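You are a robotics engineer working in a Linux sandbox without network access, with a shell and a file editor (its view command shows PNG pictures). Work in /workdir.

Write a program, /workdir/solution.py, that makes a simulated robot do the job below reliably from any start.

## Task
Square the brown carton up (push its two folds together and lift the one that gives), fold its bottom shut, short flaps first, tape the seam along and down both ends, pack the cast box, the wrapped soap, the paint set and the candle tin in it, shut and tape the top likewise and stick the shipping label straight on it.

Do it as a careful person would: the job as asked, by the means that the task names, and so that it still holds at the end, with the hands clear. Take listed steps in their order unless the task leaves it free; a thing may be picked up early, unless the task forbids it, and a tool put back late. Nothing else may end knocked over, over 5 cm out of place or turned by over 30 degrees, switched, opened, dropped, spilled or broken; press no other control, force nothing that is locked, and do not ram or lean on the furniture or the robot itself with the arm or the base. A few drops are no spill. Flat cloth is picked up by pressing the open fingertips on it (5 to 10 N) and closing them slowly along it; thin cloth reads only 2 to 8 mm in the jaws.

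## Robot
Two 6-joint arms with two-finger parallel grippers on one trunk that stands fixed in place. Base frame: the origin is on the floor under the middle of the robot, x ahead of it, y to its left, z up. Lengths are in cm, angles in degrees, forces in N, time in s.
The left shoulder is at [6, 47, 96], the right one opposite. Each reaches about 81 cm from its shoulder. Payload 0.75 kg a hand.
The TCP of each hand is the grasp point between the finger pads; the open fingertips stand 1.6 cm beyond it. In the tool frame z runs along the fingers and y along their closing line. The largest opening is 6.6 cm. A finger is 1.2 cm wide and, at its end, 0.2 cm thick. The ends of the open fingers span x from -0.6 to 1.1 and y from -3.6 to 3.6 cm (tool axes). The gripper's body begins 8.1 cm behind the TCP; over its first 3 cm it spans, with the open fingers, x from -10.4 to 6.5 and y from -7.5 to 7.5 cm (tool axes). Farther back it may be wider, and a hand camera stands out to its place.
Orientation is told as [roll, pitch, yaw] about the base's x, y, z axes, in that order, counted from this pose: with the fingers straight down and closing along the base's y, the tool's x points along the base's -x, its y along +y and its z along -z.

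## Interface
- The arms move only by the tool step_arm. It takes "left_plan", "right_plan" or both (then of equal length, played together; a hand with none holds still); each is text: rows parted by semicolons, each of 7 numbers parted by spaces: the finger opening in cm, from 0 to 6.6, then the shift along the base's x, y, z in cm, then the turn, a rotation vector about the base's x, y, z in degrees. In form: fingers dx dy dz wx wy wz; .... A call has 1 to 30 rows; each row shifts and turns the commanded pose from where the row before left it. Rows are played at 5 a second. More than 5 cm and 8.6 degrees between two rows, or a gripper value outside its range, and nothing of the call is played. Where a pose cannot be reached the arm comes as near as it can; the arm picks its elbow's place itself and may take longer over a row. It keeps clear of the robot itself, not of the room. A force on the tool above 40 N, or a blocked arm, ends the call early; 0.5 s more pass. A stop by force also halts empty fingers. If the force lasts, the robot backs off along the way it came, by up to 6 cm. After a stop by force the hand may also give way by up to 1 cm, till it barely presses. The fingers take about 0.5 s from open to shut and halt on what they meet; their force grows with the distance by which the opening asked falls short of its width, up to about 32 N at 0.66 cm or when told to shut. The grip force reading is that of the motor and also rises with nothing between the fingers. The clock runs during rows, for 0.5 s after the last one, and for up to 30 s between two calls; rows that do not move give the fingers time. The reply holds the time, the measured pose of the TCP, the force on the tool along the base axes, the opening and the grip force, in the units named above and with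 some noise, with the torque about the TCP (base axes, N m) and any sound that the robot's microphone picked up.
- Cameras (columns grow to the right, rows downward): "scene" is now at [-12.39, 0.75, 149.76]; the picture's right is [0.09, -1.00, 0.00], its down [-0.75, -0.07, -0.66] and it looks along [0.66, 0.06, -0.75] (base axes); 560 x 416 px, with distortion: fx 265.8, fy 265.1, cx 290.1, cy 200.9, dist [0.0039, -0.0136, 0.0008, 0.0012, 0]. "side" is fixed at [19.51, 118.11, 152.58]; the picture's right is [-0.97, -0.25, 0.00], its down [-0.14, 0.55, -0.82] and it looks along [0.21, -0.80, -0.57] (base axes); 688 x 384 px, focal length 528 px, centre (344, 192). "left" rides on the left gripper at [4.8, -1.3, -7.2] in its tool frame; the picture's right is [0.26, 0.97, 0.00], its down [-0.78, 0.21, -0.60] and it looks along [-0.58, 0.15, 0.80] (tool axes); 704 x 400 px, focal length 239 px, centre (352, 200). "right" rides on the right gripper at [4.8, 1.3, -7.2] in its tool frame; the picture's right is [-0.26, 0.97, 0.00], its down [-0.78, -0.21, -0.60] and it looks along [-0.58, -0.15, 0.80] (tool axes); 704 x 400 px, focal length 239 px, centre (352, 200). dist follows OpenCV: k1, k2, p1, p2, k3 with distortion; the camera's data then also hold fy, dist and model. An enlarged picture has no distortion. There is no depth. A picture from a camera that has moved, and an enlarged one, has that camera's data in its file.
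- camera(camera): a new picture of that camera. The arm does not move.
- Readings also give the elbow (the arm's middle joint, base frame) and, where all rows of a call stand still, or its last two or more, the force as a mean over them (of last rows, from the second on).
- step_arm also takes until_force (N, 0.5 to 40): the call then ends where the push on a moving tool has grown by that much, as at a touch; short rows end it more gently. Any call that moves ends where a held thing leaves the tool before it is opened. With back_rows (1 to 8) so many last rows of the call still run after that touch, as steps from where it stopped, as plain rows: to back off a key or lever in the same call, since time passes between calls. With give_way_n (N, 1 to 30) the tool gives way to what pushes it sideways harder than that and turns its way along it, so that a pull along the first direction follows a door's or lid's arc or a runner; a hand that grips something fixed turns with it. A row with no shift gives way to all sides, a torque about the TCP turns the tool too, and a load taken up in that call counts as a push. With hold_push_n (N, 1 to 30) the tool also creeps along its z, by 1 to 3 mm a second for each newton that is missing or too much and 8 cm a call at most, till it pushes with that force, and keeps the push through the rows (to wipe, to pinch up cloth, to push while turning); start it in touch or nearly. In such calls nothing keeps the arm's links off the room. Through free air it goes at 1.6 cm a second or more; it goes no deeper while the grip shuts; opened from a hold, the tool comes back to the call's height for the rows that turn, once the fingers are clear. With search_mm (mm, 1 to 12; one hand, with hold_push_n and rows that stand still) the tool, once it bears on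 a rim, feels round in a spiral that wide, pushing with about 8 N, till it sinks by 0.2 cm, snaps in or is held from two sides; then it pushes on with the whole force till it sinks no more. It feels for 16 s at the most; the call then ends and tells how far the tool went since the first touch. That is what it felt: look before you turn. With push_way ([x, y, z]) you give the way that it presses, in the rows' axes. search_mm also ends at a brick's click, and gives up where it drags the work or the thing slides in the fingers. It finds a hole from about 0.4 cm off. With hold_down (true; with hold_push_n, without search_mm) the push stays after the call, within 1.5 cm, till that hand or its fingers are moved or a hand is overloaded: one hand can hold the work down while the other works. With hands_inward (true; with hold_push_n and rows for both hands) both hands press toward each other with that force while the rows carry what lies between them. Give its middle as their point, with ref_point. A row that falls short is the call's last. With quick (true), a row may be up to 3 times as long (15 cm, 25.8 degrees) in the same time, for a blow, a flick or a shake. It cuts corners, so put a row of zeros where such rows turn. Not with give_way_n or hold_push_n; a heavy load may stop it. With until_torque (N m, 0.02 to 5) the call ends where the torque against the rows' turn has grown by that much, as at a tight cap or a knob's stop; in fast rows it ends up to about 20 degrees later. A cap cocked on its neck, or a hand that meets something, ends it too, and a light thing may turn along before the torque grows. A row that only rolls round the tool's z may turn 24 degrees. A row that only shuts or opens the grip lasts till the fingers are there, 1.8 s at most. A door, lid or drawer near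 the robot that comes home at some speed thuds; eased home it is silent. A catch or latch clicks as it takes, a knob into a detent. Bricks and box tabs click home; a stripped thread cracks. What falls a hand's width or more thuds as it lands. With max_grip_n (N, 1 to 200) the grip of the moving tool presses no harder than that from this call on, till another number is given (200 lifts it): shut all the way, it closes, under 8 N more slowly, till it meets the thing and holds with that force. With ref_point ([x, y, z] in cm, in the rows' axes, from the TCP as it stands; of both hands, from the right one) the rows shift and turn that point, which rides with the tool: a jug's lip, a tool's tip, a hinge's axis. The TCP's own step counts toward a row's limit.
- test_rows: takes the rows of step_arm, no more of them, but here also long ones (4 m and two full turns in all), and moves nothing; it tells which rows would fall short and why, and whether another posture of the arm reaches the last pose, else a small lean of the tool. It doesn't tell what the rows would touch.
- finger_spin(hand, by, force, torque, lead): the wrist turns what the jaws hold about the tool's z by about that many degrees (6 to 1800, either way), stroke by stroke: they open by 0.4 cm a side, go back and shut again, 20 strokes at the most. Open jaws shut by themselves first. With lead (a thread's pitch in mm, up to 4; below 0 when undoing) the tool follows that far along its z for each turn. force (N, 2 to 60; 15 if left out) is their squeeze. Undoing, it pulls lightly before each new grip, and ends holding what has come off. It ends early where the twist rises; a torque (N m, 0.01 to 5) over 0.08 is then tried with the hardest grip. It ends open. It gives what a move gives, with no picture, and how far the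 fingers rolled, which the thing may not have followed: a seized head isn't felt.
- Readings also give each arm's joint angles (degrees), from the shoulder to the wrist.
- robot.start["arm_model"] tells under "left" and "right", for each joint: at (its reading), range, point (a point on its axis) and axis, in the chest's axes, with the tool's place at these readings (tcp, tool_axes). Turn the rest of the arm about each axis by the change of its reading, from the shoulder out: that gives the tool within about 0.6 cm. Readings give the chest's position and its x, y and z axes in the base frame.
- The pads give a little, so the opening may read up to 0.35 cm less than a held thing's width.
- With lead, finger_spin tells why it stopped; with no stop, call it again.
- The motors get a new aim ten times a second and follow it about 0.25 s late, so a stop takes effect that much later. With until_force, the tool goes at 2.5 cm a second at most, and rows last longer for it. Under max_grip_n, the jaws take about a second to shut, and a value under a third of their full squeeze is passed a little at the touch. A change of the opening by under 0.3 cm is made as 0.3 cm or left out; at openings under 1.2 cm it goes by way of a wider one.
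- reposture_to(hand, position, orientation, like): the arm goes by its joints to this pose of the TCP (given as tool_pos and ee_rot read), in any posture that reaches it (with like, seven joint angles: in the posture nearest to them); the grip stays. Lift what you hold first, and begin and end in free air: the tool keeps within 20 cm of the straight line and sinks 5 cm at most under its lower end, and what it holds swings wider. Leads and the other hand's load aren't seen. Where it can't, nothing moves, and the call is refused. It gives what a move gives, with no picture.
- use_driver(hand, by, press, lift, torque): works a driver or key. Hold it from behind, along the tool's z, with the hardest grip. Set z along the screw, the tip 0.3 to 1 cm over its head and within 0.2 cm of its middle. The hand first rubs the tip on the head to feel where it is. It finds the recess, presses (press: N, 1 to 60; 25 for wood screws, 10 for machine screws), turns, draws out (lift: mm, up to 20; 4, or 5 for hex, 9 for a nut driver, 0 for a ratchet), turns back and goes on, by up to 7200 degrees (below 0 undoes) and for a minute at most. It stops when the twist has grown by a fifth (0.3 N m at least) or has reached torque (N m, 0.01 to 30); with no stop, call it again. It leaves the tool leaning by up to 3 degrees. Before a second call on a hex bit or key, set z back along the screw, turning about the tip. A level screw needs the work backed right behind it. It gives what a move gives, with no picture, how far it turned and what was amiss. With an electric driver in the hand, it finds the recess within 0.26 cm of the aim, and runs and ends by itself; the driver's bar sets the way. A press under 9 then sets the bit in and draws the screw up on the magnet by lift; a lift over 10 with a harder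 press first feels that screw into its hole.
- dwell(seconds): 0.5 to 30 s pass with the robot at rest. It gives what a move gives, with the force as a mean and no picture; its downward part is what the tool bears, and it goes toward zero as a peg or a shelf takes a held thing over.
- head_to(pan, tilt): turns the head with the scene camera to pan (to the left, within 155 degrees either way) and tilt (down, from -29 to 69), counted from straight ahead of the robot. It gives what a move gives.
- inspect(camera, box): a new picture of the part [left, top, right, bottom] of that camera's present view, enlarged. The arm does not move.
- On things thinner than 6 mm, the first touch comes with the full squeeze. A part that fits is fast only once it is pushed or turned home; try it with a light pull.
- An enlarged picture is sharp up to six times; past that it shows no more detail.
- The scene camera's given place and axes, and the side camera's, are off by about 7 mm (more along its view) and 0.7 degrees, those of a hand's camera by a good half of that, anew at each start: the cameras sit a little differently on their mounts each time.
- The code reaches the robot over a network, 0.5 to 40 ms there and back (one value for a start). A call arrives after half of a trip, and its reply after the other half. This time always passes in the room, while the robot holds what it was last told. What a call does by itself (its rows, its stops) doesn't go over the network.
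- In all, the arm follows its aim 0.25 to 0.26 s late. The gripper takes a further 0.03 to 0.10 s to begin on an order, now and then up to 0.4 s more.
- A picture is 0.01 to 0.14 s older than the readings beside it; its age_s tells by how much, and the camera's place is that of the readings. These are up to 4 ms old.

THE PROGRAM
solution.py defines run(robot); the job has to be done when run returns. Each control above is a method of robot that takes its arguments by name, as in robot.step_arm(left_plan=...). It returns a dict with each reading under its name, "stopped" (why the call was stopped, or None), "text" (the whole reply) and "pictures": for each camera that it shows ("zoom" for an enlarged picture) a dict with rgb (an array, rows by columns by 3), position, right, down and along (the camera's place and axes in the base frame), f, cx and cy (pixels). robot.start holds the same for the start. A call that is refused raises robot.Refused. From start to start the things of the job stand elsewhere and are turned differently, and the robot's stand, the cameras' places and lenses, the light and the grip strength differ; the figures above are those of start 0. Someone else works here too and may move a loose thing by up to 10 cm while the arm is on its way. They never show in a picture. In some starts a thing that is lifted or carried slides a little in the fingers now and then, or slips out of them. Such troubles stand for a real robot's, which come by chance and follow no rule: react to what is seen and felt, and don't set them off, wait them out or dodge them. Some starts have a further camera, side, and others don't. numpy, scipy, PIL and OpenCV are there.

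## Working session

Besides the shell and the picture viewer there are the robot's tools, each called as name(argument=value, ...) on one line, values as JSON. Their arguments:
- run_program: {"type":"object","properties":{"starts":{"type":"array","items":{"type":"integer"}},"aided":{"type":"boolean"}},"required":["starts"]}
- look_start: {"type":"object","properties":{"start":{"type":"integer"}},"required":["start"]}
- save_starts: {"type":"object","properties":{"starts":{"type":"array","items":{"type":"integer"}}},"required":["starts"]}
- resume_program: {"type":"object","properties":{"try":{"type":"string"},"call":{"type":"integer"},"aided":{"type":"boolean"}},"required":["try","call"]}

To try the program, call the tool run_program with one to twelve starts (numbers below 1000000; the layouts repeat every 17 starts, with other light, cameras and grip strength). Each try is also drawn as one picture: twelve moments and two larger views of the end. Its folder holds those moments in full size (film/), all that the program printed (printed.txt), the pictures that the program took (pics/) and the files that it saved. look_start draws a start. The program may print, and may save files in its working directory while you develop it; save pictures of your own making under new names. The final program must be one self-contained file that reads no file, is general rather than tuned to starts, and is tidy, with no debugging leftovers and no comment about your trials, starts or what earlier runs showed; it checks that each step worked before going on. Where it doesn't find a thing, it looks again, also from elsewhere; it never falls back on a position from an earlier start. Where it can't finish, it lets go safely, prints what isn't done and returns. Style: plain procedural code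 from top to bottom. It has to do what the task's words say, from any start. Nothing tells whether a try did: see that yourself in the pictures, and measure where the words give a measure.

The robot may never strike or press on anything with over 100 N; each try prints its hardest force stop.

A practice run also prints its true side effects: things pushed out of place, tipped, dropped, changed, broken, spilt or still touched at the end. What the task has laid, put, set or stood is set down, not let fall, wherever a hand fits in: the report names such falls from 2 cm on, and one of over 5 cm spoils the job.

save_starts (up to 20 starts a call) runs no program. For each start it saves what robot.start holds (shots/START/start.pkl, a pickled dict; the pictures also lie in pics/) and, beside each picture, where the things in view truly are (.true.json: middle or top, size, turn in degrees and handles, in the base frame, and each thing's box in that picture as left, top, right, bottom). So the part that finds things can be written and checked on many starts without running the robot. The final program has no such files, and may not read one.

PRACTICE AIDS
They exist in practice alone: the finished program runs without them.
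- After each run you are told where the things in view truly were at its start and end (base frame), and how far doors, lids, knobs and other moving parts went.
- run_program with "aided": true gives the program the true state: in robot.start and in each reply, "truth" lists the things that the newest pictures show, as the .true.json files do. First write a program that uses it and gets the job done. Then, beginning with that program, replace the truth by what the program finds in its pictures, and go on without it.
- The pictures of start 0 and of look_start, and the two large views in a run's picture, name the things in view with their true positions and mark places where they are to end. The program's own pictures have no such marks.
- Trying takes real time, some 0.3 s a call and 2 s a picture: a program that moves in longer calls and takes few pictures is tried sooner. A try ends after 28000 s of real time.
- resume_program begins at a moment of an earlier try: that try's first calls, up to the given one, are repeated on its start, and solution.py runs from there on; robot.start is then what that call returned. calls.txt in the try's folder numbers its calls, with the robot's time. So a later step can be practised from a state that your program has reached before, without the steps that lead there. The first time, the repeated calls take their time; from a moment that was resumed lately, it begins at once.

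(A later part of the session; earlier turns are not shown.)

View /workdir/v/a.png

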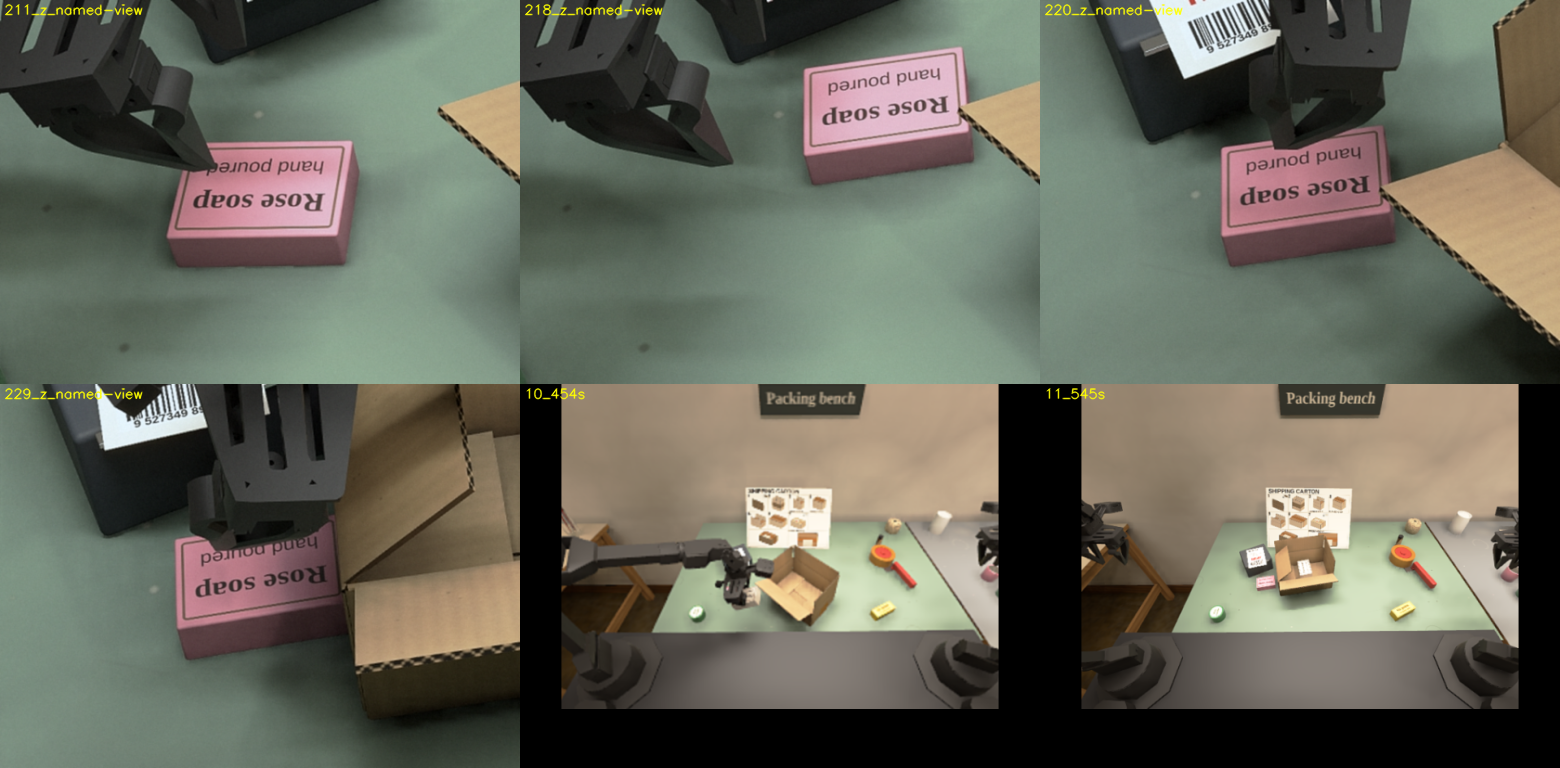

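```bash
cd /workdir; wc -l dev/src/*; cat dev/src/80_tape.py
```

```text
  349 dev/src/10_base.py
   53 dev/src/20_camera.py
   84 dev/src/30_cal.py
  324 dev/src/40_see.py
   55 dev/src/50_plan.py
  257 dev/src/60_square.py
  238 dev/src/70_flaps.py
  225 dev/src/80_tape.py
  247 dev/src/85_pack.py
   83 dev/src/90_label.py
   46 dev/src/99.py
 1961 total
# ---------------------------------------------------------------- taping
# Lifted by its handle, the gun swings between the fingers till the handle's end rests on the hand.
# Its slip, a turn and a shift in its own frame, tells how far it is from that rest.
ROLLER, GRIP = np.array([14.15, -5.05, 0.1]), np.array([-5.3, -1.72, -1.4])
GUN_IN_HAND = rx(180) @ ry(48)
GUN_UPRIGHT = np.array([[0, -1, 0], [0, 0, 1], [-1, 0, 0]])
GUN = np.vstack([drum(5.45, -2.6, 2.6, 3.8, 0.75)[::3], cuboid(3, 5.5, -2.8, 2.8, 14, -3.6), cuboid(2, 2.2, -1.7, 1.7, -14.4, -1.72)])
HELD_GUN = (GUN - GRIP) @ GUN_IN_HAND.T - TCP_TO_TIP
# The stroke: the roller's u and its height over the seam, then the gun's forward lean.
BEFORE_FAR_END = [(-15.5, 3, 14), (-14.3, -5.2, 2)]
UP_FAR_END = [(-9.5, -5.2, 1), (-9.5, -2.4, 3), (-9.5, 0.5, 6)]
OVER_FAR_EDGE = [(-11, 3.2, 8)]
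ONTO_SEAM = [(-9.6, 2.4, 8), (-9.3, -0.4, 8), (-10, -0.4, 8), (-4, -0.4, 8)]
ALONG_SEAM = [(3.5, -0.4, 10), (10.6, -0.4, 10)]
ROUND_NEAR_EDGE = [(12.6, 1.7, 40), (13.9, 1.5, 75)]
DOWN_NEAR_END = [(13.8, -1.6, 75), (10.6, -1.6, 75), (10.6, -3.6, 71)]
TEAR_OFF = [(14, -3, 70), (15, 0.6, 50), (16, 8, 35)]


def gun_frames(slips):
    tip, R = where("right")
    axes = R @ GUN_IN_HAND @ turn(slips[..., :3])
    return np.concatenate([axes, (tip - R @ TCP_TO_TIP)[:, None] + axes @ (slips[..., 3:] - GRIP)[..., None]], axis=-1)


def see_gun(swing=4):
    """Measure the gun's slip, which may have changed by about so many degrees of swing; tells whether it was seen."""
    slip, spread, usual = S.slip, np.array([3, swing, 3, 0.4, 0.15, 0.3]), np.array([8, 40, 8, 1, 0.4, 0.6])
    frame = gun_frames(slip)
    picture = named(placed(np.array([1, -1, 0]), frame), 17)
    picture["colours"][cv2.erode(np.uint8(picture["colours"] == list(COLOURS).index("dark")), np.ones((7, 7))) > 0] = 255
    shape = GUN_PARTS[int(frame[:, 2] @ (picture["eye"] - frame[:, 3]) < 12):]
    draws = np.random.default_rng(0).normal(size=(9, 1500, 6))
    for i, draw in enumerate(draws):
        slips = slip + spread * draw
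        frame, tried = gun_frames(slip), gun_frames(slips)
        fit = colour_fit(picture, inner_points(picture, shape, frame), tried, IGNORED) - 0.03 * ((slips / usual) ** 2).sum(axis=1)
        if i:
            fit += 2 * edge_fit(picture, *edge_points(picture, shape + [("dark", drum(1.2, -2.6, 2.6, *ROLLER[:2]))], frame), tried)
        best = slips[np.argsort(fit)[-30:]]
        slip, spread = best.mean(axis=0), 0.3 * spread + 0.8 * best.std(axis=0)
    fit = fit_at(picture, shape, gun_frames(slip))
    if fit > 0.45:
        S.slip = slip
    gun_report('saw %.2f' % fit)  #dev
    return fit > 0.45


def with_gun(place, stops, aside=0):
    """The hand's poses that hold the roller flat and at these stops, as far as the wrist can make up for the slip."""
    for share in (1, 0.5, 0):
        poses = []
        for u, height, forward_lean in stops:
            R = rz(place[2]) @ ry(forward_lean) @ GUN_UPRIGHT @ turn((0, 2, 0) - share * S.slip[:3]) @ GUN_IN_HAND.T
            roller = R @ GUN_IN_HAND @ turn(S.slip[:3]) @ (ROLLER - GRIP + S.slip[3:])
            poses.append((spot(place, u, aside - 0.3, S.flaps["hinge"] + 0.55 + height) - roller + R @ TCP_TO_TIP, R))
        if not S.slip.any() or min(reach("right", pose) for pose in poses) > 3:
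            break
    return poses


def pinning(place):
    return spot(place, -3, -5.3, S.flaps["hinge"] + 1.2), lean(place[2] + 90, 45)


def taping_room(place, least):
    far = with_gun(place, BEFORE_FAR_END)
    return least_of(least, lambda: slack([{"left": pinning(place)}] + [{"right": pose} for pose in far], least),
                    lambda: slack([{"right": pose} for pose in with_gun(place, ALONG_SEAM + DOWN_NEAR_END[1:])], least - 1) + 1,
                    lambda: floor_room(hand_points(far[1], 2, [HELD_GUN]), [(0, 0, 0)]))


def on_gun_handle(place):
    poses = [(spot(place, GRIP[0] + 0.3, GRIP[1], TABLE + 0.45), lean(place[2] + 180 + twist, 90)) for twist in (0, 3, 6, 9)]
    return next((pose for pose in poses if reach("right", pose) > 5), poses[-1])


def lay_gun_down():
    S.slip = np.zeros(6)
    put_back("right")
    note("tape gun", S.gun_rest)
    look_again("tape gun")


def take_gun(astray=False):
    """Lift the gun in a light grip, which lets it swing to its rest, and then hold it hard."""
    for force in (15, 12, 12, 10):
        S.width["right"] = OPEN
        come_to("tape gun", lambda place: {"right": shifted(on_gun_handle(place), 9 * UP)})
        place = S.places["tape gun"]
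        if not astray and np.hypot(*(place - S.gun_rest)[:2]) > 4:
            S.gun_rest = place
        if move(right=shifted(on_gun_handle(place), 5 * UP)) and move(right=on_gun_handle(place), cm=1):
            jaws(force=force, right=0)
            st('gun', 'right')  #dev
            if 1.6 < opening("right") < 2.8 and lift(22, "right") and jaws(right=0) and opening("right") > 1.6:
                S.load["right"], S.taken_from["right"] = [HELD_GUN], (shifted(on_gun_handle(S.gun_rest), 0.5 * UP), 22, 1)
                forget("tape gun")
                if (see_gun(18) and S.slip[1] > -14) or astray:
                    return
                lay_gun_down()
                continue
        jaws(right=OPEN)
        back_off({"right": 8 * UP})
        park("right")
    raise Trouble("I cannot take the tape gun")


def stroke(stops, aside=0, cm=0.6):
    """Draw the gun through some stops; tells what was heard: a rip as tape comes off the roll, a snap as it tears."""
    S.heard = ""
    drawn = press(right=with_gun(S.carton, stops, aside), cm=cm, degrees=3)
    gun_report(str(stops[-1]))  #dev
    if not drawn or np.linalg.norm(behind("right")) > 3.2:
        raise Snag
    return S.heard


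def start_strip():
    """Tape up the far end and onto the seam, harder each time till it takes there in one piece; tells whether it did."""
    for harder, aside in ((0, 0), (0.7, 0), (1, -0.9), (1, 0.9), (1.5, 0)):
        if harder:
            lift(8, "right")
        travel(right=with_gun(S.carton, BEFORE_FAR_END)[0])
        see_gun()
        arrive(right=with_gun(S.carton, BEFORE_FAR_END, aside)[1])
        gun_report('pre')  #dev
        up = [(u + harder, height, forward_lean + 3 * harder) for u, height, forward_lean in UP_FAR_END]
        took = "rip" in stroke(up[:2], aside, cm=0.45)
        stroke(up[2:], aside, cm=0.45)
        stroke(OVER_FAR_EDGE)
        see_gun()
        arrive(right=with_gun(S.carton, ONTO_SEAM)[0])
        if "snap" not in S.heard + stroke(ONTO_SEAM[1:]) and took:
            return True
    return False


def end_strip():
    """Tape round the near edge and down that end, a little to the side where it does not take, and tear the tape off."""
    stroke(ROUND_NEAR_EDGE)
    for aside in (-0.4, -1.2, 0.5):
        see_gun()
        arrive(right=with_gun(S.carton, DOWN_NEAR_END, aside)[0])
        gun_report('near')  #dev
        if "rip" in stroke(DOWN_NEAR_END[1:], aside, cm=0.4):
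            break
        stroke([TEAR_OFF[0], ROUND_NEAR_EDGE[-1]], cm=0.9)
    stroke(TEAR_OFF, cm=0.9)


def pin_carton():
    S.width["left"] = OPEN
    move(left=[shifted(pinning(S.carton), 4 * UP), shifted(pinning(S.carton), 0.8 * UP)], cm=1.8)
    press(left=shifted(pinning(S.carton), -1.8 * UP), cm=0.7)
    st('pinned', 'left')  #dev


def tape_seam():
    """With the left hand on the shut flaps, tape from the far end to the near one; tells whether the far end took it."""
    take_gun()
    stuck, astride = False, opening("left") < 5
    try:
        stuck = start_strip()
        if astride:
            lift(4, "left")
            S.width["left"] = OPEN
            move(left=(spot(S.carton, 4, -14, S.flaps["hinge"] + 7), lean(S.carton[2] + 110, 42)))
        follow_carton()
        for u, height, forward_lean in ALONG_SEAM:
            see_gun()
            stroke([(u - 5.5, height, forward_lean), (u, height, forward_lean)], cm=0.9)
        if astride:
            pin_carton()
        end_strip()
    except Snag:
        log('SNAG')  #dev
        back_off({"right": 10 * UP})
    lift(6, "left")
    S.busy = set()
    park("left")
    lay_gun_down()
    if np.hypot(*(S.places["tape gun"] - S.gun_rest)[:2]) > 3.5 or abs(wrap(S.places["tape gun"][2] - S.gun_rest[2])) > 22:
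        take_gun(astray=True)
        lay_gun_down()
    return stuck


def tape_seen(hinge):
    """Which spots along the seam and down the near end are more orange than the card beside them."""
    top = hinge + 0.55
    picture = zoom(spot(S.carton, 2, 0, top - 2), 14)
    image = np.log(cv2.GaussianBlur(picture["rgb"].astype(np.float32), (0, 0), 1.5) + 4)

    def contrast(u, z):
        middle, beside = (cv2.remap(image[..., 0] - image[..., 2], *pixels_at(picture, grid((u,), vs, (z,)), S.carton[None]), cv2.INTER_LINEAR)
                          for vs in (np.linspace(-1.7, 1.7, 20), np.r_[-4.8:-3.2:10j, 3.2:4.8:10j]))
        return np.median(middle) - np.median(beside)

    log('  tape', np.array([contrast(u, top) for u in np.linspace(-10, 10, 11)]), np.array([contrast(11.3, top - d) for d in (1.5, 2.5, 3.5, 4.5, 5.5)]))  #dev
    return [contrast(u, top) > 0.28 for u in np.linspace(-10, 10, 15)] + [contrast(11.3, top - down) > 0.045 for down in (1.5, 2.5, 3.5)]


def shut_and_tape(room_of):
    """Fold the upper flaps shut and tape them, again where the tape has gaps."""
    far = False
    for _ in range(3):
        if S.flaps["left"] == S.flaps["right"] == 90:
            S.width["left"] = OPEN
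            come_to_carton(lambda place: {"left": shifted(pinning(place), 7 * UP)})
            pin_carton()
            S.busy = {"left"}
        else:
            fold_shut(room_of)
        far = tape_seam() or far
        see_carton({"left": 50}, {"right": 50}, {"left": 50, "right": 50})
        taped = all(tape_seen(S.flaps["hinge"]))
        far_wall_shot()  #dev
        if S.flaps["left"] == S.flaps["right"] == 90 and far and taped:
            return
    if min(S.flaps["left"], S.flaps["right"]) < 90:
        raise Trouble("the tape does not hold the flaps")
    S.doubts.append("the tape may have gaps")
```

```bash
cd /workdir; cat dev/src/85_pack.py dev/src/90_label.py dev/src/99.py
```

```text
# ---------------------------------------------------------------- turning the carton over
DIAGONAL = 34.6  # degrees between the carton's length and the line through two opposite corners
GRIP_BEFORE, GRIP_AFTER, ALOFT = 84.3, 81.1, 96.0  # heights of that line
SHELL = sheet(22.6, 15.7, (TABLE - GRIP_BEFORE, 0, GRIP_AFTER - TABLE))


def rolled_axes(place, rolled):
    return rz(place[2]) @ turn(rolled * rz(-DIAGONAL)[:, 0])


def at_corners(place, z, dip, rolled=0, squeeze=1.2):
    """Open hands astride two opposite upright edges, the carton rolled about the line between them."""
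    axes, inset = rolled_axes(place, rolled), 0.707 * (OPEN / 2 + squeeze)
    return {h: (spot(place, 0, 0, z) + axes @ (s * (11.3 - inset), -s * (7.85 - inset), 0),
                axes @ lean(45 + 90 * s, min(dip, 52.5 + 7.5 * s))) for h, s in SIDE.items()}


def lifting(middle, count):
    return [at_corners(S.carton + (middle - S.carton) * t, 87.5 + (ALOFT - 87.5) * t**0.6, 60 - 45 * t**3)
            for t in np.linspace(0, 1, count + 1)]


def rolling(middle, count):
    return [at_corners(middle, ALOFT, 15 * cos_sin(rolled)[0], rolled) for rolled in np.linspace(0, 180, count + 1)[1:]]


def lowering(middle, end, dip, count):
    return [at_corners(middle + (end - middle) * min(1, 2 * t), ALOFT + (GRIP_AFTER + 1.6 - ALOFT) * t,
                       -15 - (dip - 15) * min(1, 2 * t), 180) for t in np.linspace(0, 1, count + 1)[1:]]


def upright_place(end):
    return end + (0, 0, 180 - 2 * DIAGONAL)


def plan_turning():
    def room_aloft(middle, least):
        swept = np.vstack([SHELL @ rolled_axes((0, 0, 0), rolled).T for rolled in range(0, 181, 30)]) + ALOFT * UP
        return least_of(least, lambda: slack(rolling(middle, 9)[::-1] + lifting(middle, 4)[1:], least),
                        lambda: floor_room(swept, [middle]))

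    def room_below(option, least):
        end, dip = option
        leaving = at_corners(end, GRIP_AFTER + 8, -dip, 180, -3)
        return least_of(least, lambda: end[0] - S.table_x[0] - 10, lambda: floor_room(STANDING, [upright_place(end)]),
                        lambda: slack(lowering(middle, end, dip, 4)[::-1] + [leaving], least),
                        lambda: slack([pinching(upright_place(end))]))

    middle = choose(places_near(np.array([38, -6, 120]), range(100, 141, 10)), room_aloft)[0]
    return middle, *choose([(cost + 0.01 * abs(dip - 48), (end, dip)) for cost, end in places_near(middle, range(90, 141, 10))
                            for dip in (36, 48, 60)], room_below)[0]


def roll_over():
    """Squeeze the carton between two corners and roll it over in the air."""
    S.width.update(left=OPEN, right=OPEN)
    come_to_carton(lambda place: at_corners(place, GRIP_BEFORE + 9, 60, squeeze=-3.5))
    S.flaps["hinge"] = UPRIGHT
    middle, end, dip = plan_turning()
    move(**at_corners(S.carton, GRIP_BEFORE, 60, squeeze=-2), cm=1.6)
    press(**at_corners(S.carton, GRIP_BEFORE, 60), cm=0.5)
    st('in')  #dev
    press(**per_hand(lifting(middle, 10)), cm=1.5)
    st('up')  #dev
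    press(**per_hand(rolling(middle, 24)), cm=1.5, degrees=6)
    st('180')  #dev
    press(**per_hand(lowering(middle, end, dip, 10)), cm=1.2, degrees=4)
    press(**at_corners(end, GRIP_AFTER + 0.5, -dip, 180, 0.9), cm=0.3)
    st('down')  #dev
    press(**at_corners(end, GRIP_AFTER - 0.2, -dip, 180, -2), cm=0.5)
    move(**at_corners(end, GRIP_AFTER + 12, -dip, 180, -5))
    note_carton(upright_place(end), short=0, left=0, right=0)


def turn_over():
    for _ in range(3):
        roll_over()
        see_carton()
        if np.mean(tape_seen(BOTTOM_UP)) < 0.6:
            return
        note_carton(hinge=BOTTOM_UP, short=95, left=90, right=90)
    raise Trouble("the carton does not turn over")


# ---------------------------------------------------------------- packing
# The hand, where a thing goes (u, v, height of its underside) and the hand's dip. All stay clear of the short flaps' swing.
BERTHS = {"lower": ("left", 2.5, 2.5, 74.6, 76), "upper": ("left", 1.1, 2.5, 77.4, 76),
          "candle tin": ("left", 2.0, -4.3, 74.6, 90), "paint set": ("right", -3.7, 0.6, 74.6, 88)}
PACKING_HEADINGS = range(150, 201, 10)
GRIP_DEPTH = 1.6
SPREAD_FLAP = grid(np.linspace(-11, 11, 9), (-14,), (UPRIGHT - 3.5,))


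def spreading(place, angle):
    c, s = cos_sin(angle)
    return spot(place, 0, 5.5 * s - HALF_WIDTH, UPRIGHT + 0.35 + 5.5 * c), lean(place[2] + 90, 60)


def into_carton(place, name):
    """The way of a hand over a long flap, down the middle of the carton and aside to a thing's place."""
    h, u, v, base, dip = S.berths[name]
    z = base + GOODS[name][2] - GRIP_DEPTH
    way = [(0, -20, 95), (0, -9, 93.2), (0, -3, 89.5), (0, -0.5, 87)] if h == "left" else [(0, 14, 95), (0, 0.8, 94.5), (0, 0.5, 88)]
    way += [(u / 2, -2 if name == "candle tin" else 0, 84), (u, v, max(z, 76.5) + 3.3)]
    return [(spot(place, *point), lean(place[2] + 90, dip, 180)) for point in way + [(u, v, z)]]


def jaw_width(name):
    return min(OPEN, GOODS[name][1] + 2.4)


def holds_on(name, place):
    """The best holds on a thing on the table, each with its hand's points and its room."""
    h, *_, dip = S.berths[name]
    point, holds = spot(place, 0, 0, TABLE + GOODS[name][2] - GRIP_DEPTH), []
    others = [block for key, block in S.blocks.items() if key not in ("table", "carton") and key[0] != name]
    for heading, slant, tilt in grid(range(0, 360, 30) if name == "candle tin" else (place[2], place[2] + 180),
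                                     (0, -12, 14), range(-30, 31, 6)):
        pose = point, rz(heading) @ rx(tilt) @ lean(0, dip + slant, 180)
        points = hand_points(pose, jaw_width(name))
        room = min(reach(h, pose) / 4, reach(h, shifted(pose, 9 * UP)) / 4, clearance(points, others) + 0.5, 2)
        if points[16:, 0].min() > 17:
            holds.append((pose, points, room - 0.02 * abs(slant) - 0.05 * abs(tilt)))
    holds.sort(key=lambda hold: -hold[2])
    return list(islice((hold for hold in holds if hold[1][16:, 0].min() > 20 or clear_of_trunk(h, hold[0])), 8))


def best_hold(holds, place):
    """The best of some holds with the carton at a place, and its room."""
    block = carton_block(place)
    return max(((pose, min(room, clearance(points, [block]))) for pose, points, room in holds), key=lambda pair: pair[1])


def picking_room(name):
    holds = holds_on(name, S.places[name])
    holds = [(pose, points, room + 2 - holds[0][2]) for pose, points, room in holds]
    return lambda place, least: best_hold(holds, place)[1]


def stowing_room(name):
    return lambda place, least: slack([{S.berths[name][0]: pose} for pose in into_carton(place, name)], least, left=5.5)


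def spreading_room(place, least):
    return least_of(least, lambda: slack([{"left": spreading(place, angle)} for angle in (40, -120)], least, left=0),
                    lambda: floor_room(SPREAD_FLAP, [place]) + 1)


def first_and_later(first, *later):
    """The room for the next piece of work; it counts for more where the carton can stay for the later ones."""
    def room_of(place, least):
        room = first(place, least)
        if min(room, 2) > max(least, 1.3):
            room = min(room, max(1.3, least_of(1.3, *[lambda f=f: f(place, 1.3) for f in later])))
        return room

    return room_of


def spread_left_flap():
    """Bend the left flap outward, while the right hand holds the carton, to make room for the hands."""
    S.width["left"] = 0
    travel(left=shifted(spreading(S.carton, 40), 8 * UP))
    move(left=spreading(S.carton, 40))
    press(left=[spreading(S.carton, angle) for angle in range(30, -121, -10)], cm=0.9)
    st('spread', 'left')  #dev
    press(left=[shifted(S.goal["left"], rz(S.carton[2]) @ way) for way in ((0, -4, 1.5), (0, -7, 9))], cm=1.2)
    note_carton(left=-61)


def pick_up(name):
    h, (length, width, height) = S.berths[name][0], GOODS[name]
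    for _ in range(4):
        S.width[h] = jaw_width(name)
        come_to(name, lambda place: {h: shifted(best_hold(holds_on(name, place), S.carton)[0], 9 * UP)})
        hold = best_hold(holds_on(name, S.places[name]), S.carton)[0]
        arrive(**{h: backed(hold, GRIP_DEPTH + 1.5)})
        if press(**{h: hold}, cm=0.5) and behind(h)[2] < 0.7:
            jaws(force=15, **{h: 0})
            st('holds', h)  #dev
            if -0.7 < opening(h) - width < 1 and lift(9, h) and opening(h) > width - 0.7:
                S.load[h] = [(placed(cuboid(length, width, TABLE, TABLE + height), S.places[name]) - hold[0]) @ hold[1]]
                S.taken_from[h] = hold, 9, width - 0.7
                forget(name)
                return
        st('missed', h)  #dev
        jaws(**{h: jaw_width(name)})
        lift(6, h)
        park(h)
    raise Trouble("I cannot take hold of the " + name)


def stow(name):
    """Set the held thing down in the carton; tells whether it stayed in the hand and the carton in its place."""
    h, width = S.berths[name][0], GOODS[name][1]
    come_to_carton(lambda place: {h: into_carton(place, name)[0]})
    way, before = into_carton(S.carton, name), S.carton
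    held = opening(h) > width - 0.7
    if held:
        if move(**{h: way[1:-1]}, cm=1.8):
            press(**{h: shifted(way[-1], -0.2 * UP)}, cm=0.5)
        st('set', h)  #dev
        held = opening(h) > width - 0.7
        jaws(**{h: min(OPEN, opening(h) + 1.1)})
        press(**{h: [shifted(S.goal[h], 2 * UP)] + way[-2::-1]}, cm=1.8)
    S.load[h] = []
    see_carton({"left": -61}, {"left": -30}, {"left": 0})
    return held and np.hypot(*(S.carton - before)[:2]) < 2.5


def pack_one(name, *later):
    """Pack a thing, again if it turns up outside; the carton is slid aside where it is in a hand's way."""
    picking, stowing = picking_room(name), stowing_room(name)
    if S.berths[name][0] == "left":
        if S.flaps["left"] > -45:
            shift_carton(place_for(spreading_room, PACKING_HEADINGS), spread_left_flap)
        bring_carton(first_and_later(picking, stowing, *later), PACKING_HEADINGS)
        pick_up(name)
        bring_carton(first_and_later(stowing, *later), PACKING_HEADINGS)
    else:
        bring_carton(lambda place, least: min(picking(place, least), stowing(place, least)), PACKING_HEADINGS)
        pick_up(name)
    if not stow(name):
        S.taken.discard(name)
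        if name in survey(LYING[name][0]):
            S.taken.add(name)
            S.doubts.append("the %s may not lie well in the carton" % name)


def pack():
    """Pack the things, those near the carton first."""
    names = sorted(GOODS, key=lambda name: (name == "paint set", S.places[name][1]))
    S.berths = BERTHS | dict(zip([name for name in names if name not in BERTHS], (BERTHS["lower"], BERTHS["upper"])))
    note_carton(left=-61)
    rooms = [room(name) for name in names for room in (picking_room, stowing_room)]
    place = place_for(first_and_later(lambda p, least: min(spreading_room(p, least), max(rooms[0](p, least), 1)), *rooms), PACKING_HEADINGS)
    note_carton(left=0)
    shift_carton(place, spread_left_flap)
    for i, name in enumerate(names):
        for _ in range(3):
            if name in S.places:
                pack_one(name, *rooms[2 * i + 2:])
        if name in S.places:
            raise Trouble("the %s slips out of the fingers" % name)
    zoom(spot(S.carton, 0, 0, 82), 13); log(*['%s %s %.0f' % (n[:4], (np.array(D.truth[n]['centre']) - spot(true_carton(), 0, 0, 0)) @ rz(true_carton()[2]), D.truth[n]['tilt']) for n in S.taken if D.truth.get(n, {}).get('n') == D.n and true_carton() is not None])  #dev


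# ---------------------------------------------------------------- the label
LID = UPRIGHT + 0.6
LABEL_ASIDE = -3.2
LABEL_EDGES = (LABEL_ASIDE - 3.8, LABEL_ASIDE + 3.8)
HELD_LABEL = [("white", np.vstack([grid((u,), LABEL_EDGES, (z,)) for u, z in ((5.5, 95.3), (0, 94), (-4.9, 91.1))]))]
STUCK_LABEL = [("white", grid((-5.7, 5.7), LABEL_EDGES, (LID,)))]


def at_label(place, depth, up=0):
    """The left fingers above and below the label's near edge, so deep along it."""
    return spot(place, depth - 8.3, 0, 81.6 + up), lean(place[2], 22, 90)


def laying_label(place, slope):
    """The left hand with the label's far end on the carton."""
    c, s = cos_sin(slope)
    return spot(place, 9.9 * c - 5.7, LABEL_ASIDE, LID + 0.1 + 9.9 * s), lean(place[2] + 180, 35, 90)


def on_label(place, u, height):
    return spot(place, u, LABEL_ASIDE, LID + height), lean(place[2] - 90, 65)


def labelling_room(place, least):
    taking = np.vstack([hand_points(at_label(S.places["feeder"], *way), 3.5) for way in ((1.5, 0), (-3, 0), (-8.5, 4))])
    return least_of(least, lambda: clearance(taking, [(place, 11.3, 7.9, LID)]) + 0.5,
                    lambda: slack([{"left": laying_label(place, slope), "right": on_label(place, -4, 0)} for slope in (12, 60)], least))


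def take_label():
    S.width["left"] = 3.5
    come_to("feeder", lambda place: {"left": at_label(place, -6, 7)})
    come_to("feeder", lambda place: {"left": at_label(place, -4, 1)})
    feeder = S.places["feeder"]
    arrive(left=at_label(feeder, -2.5, 0.2))
    press(left=at_label(feeder, 1.5), cm=0.7)
    jaws(left=0)
    st('label', 'left')  #dev
    press(left=[at_label(feeder, -0.5, 1), at_label(feeder, -8.5, 4)], cm=0.6)
    press(left=at_label(feeder, -10, 18), cm=1.5)
    S.load["left"], S.taken_from["left"] = [grid((-3.8, 3.8), (-2, 2), (5, 9.9))], (at_label(feeder, 1.5, 0.5), 14, -1)


def see_label(shape, z):
    place, fit = locate(view(spot(S.carton, 0, LABEL_ASIDE, z), 11, "left"), shape, S.carton, 3, 24)
    log('  label', place - S.carton, '%.2f' % fit, D.truth.get('shipping label', {}).get('centre'), D.truth.get('shipping label', {}).get('yaw'), true_carton())  #dev
    return place - S.carton if fit > 0.5 else None


def stick_label():
    for _ in range(3):
        take_label()
        travel(left=(spot(S.carton, 4, LABEL_ASIDE, 95), lean(S.carton[2] + 180, 8, 90)))
        askew = see_label(HELD_LABEL, 93)
        if askew is not None:
            break
        jaws(left=3.5)
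        S.load["left"] = []
    else:
        raise Trouble("I cannot take the label")
    S.width["right"] = 2
    come_to_carton(lambda place: {"left": shifted(laying_label(place - askew, 48), 4 * UP),
                                  "right": shifted(on_label(place, -5, 7), rz(place[2]) @ (-3, 8, 0))})
    arrive(left=shifted(laying_label(S.carton - askew, 48), 1.5 * UP))
    press(left=[laying_label(S.carton - askew, slope) for slope in (48, 40, 30, 20, 12)], cm=0.7)
    move(right=[on_label(S.carton, -3.8, 5), on_label(S.carton, -3.8, 1.3)])
    press(right=on_label(S.carton, -3.8, 0), cm=0.4)
    st('pressed', 'right')  #dev
    jaws(left=1.5)
    S.load["left"] = []
    press(left=[shifted(S.goal["left"], rz(S.carton[2]) @ way) for way in ((4, 0, 0.5), (7, -3, 8))], cm=0.7)
    park("left")
    lift(1.5, "right")
    S.width["right"] = 3
    press(right=[on_label(across(S.carton, v), u, height) for u in (-2.8, 2.8) for v in (0, -2.5, 2.5)
                 for height in (1.6, 0, 0, 1.6)], cm=0.9)
    lift(6, "right")
    see_carton()
    askew = see_label(STUCK_LABEL, LID)
    if askew is None or abs(askew[2]) > 8:
        S.doubts.append("the label may not lie straight on the carton")


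# ---------------------------------------------------------------- the job
def look_around():
    del S.blocks["unknown"], S.blocks["behind"]
    look_over_table()
    for side in (1, -1):
        survey_again(side)


def closing_room(place, least):
    return least_of(least, lambda: folding_room(place, least), lambda: taping_room(place, least))


def finishing_room(place, least):
    return least_of(least, lambda: labelling_room(place, least), lambda: closing_room(place, least))


def let_go():
    """Set down what the hands hold and take them out of the way."""
    S.busy = set()
    for h in HANDS:
        try:
            if S.load[h]:
                put_back(h)
            jaws(**{h: OPEN})
            back_off({h: 5 * UP})
            park(h)
        except (Trouble, S.robot.Refused):
            print("The %s hand stays where it is." % h)


STEPS = [("matching arms and camera", calibrate), ("finding the things", look_around), ("squaring the carton up", square_up),
         ("standing it on end", stand_on_end), ("shutting and taping the bottom", lambda: shut_and_tape(closing_room)),
         ("turning it over", turn_over), ("packing", pack), ("shutting and taping the top", lambda: shut_and_tape(finishing_room)),
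         ("sticking the label on", stick_label)]


def run(robot):
    begin(robot)
    for i, (_, step) in enumerate(STEPS):
        try:
            step()
        except (Trouble, robot.Refused, ValueError, cv2.error) as trouble:
            print("Stopped: %s. Not done: %s." % (trouble, ", ".join(words for words, _ in STEPS[i:])))
            let_go()
            return
    print("Finished" + "".join(", but " + doubt for doubt in S.doubts) + ".")
```

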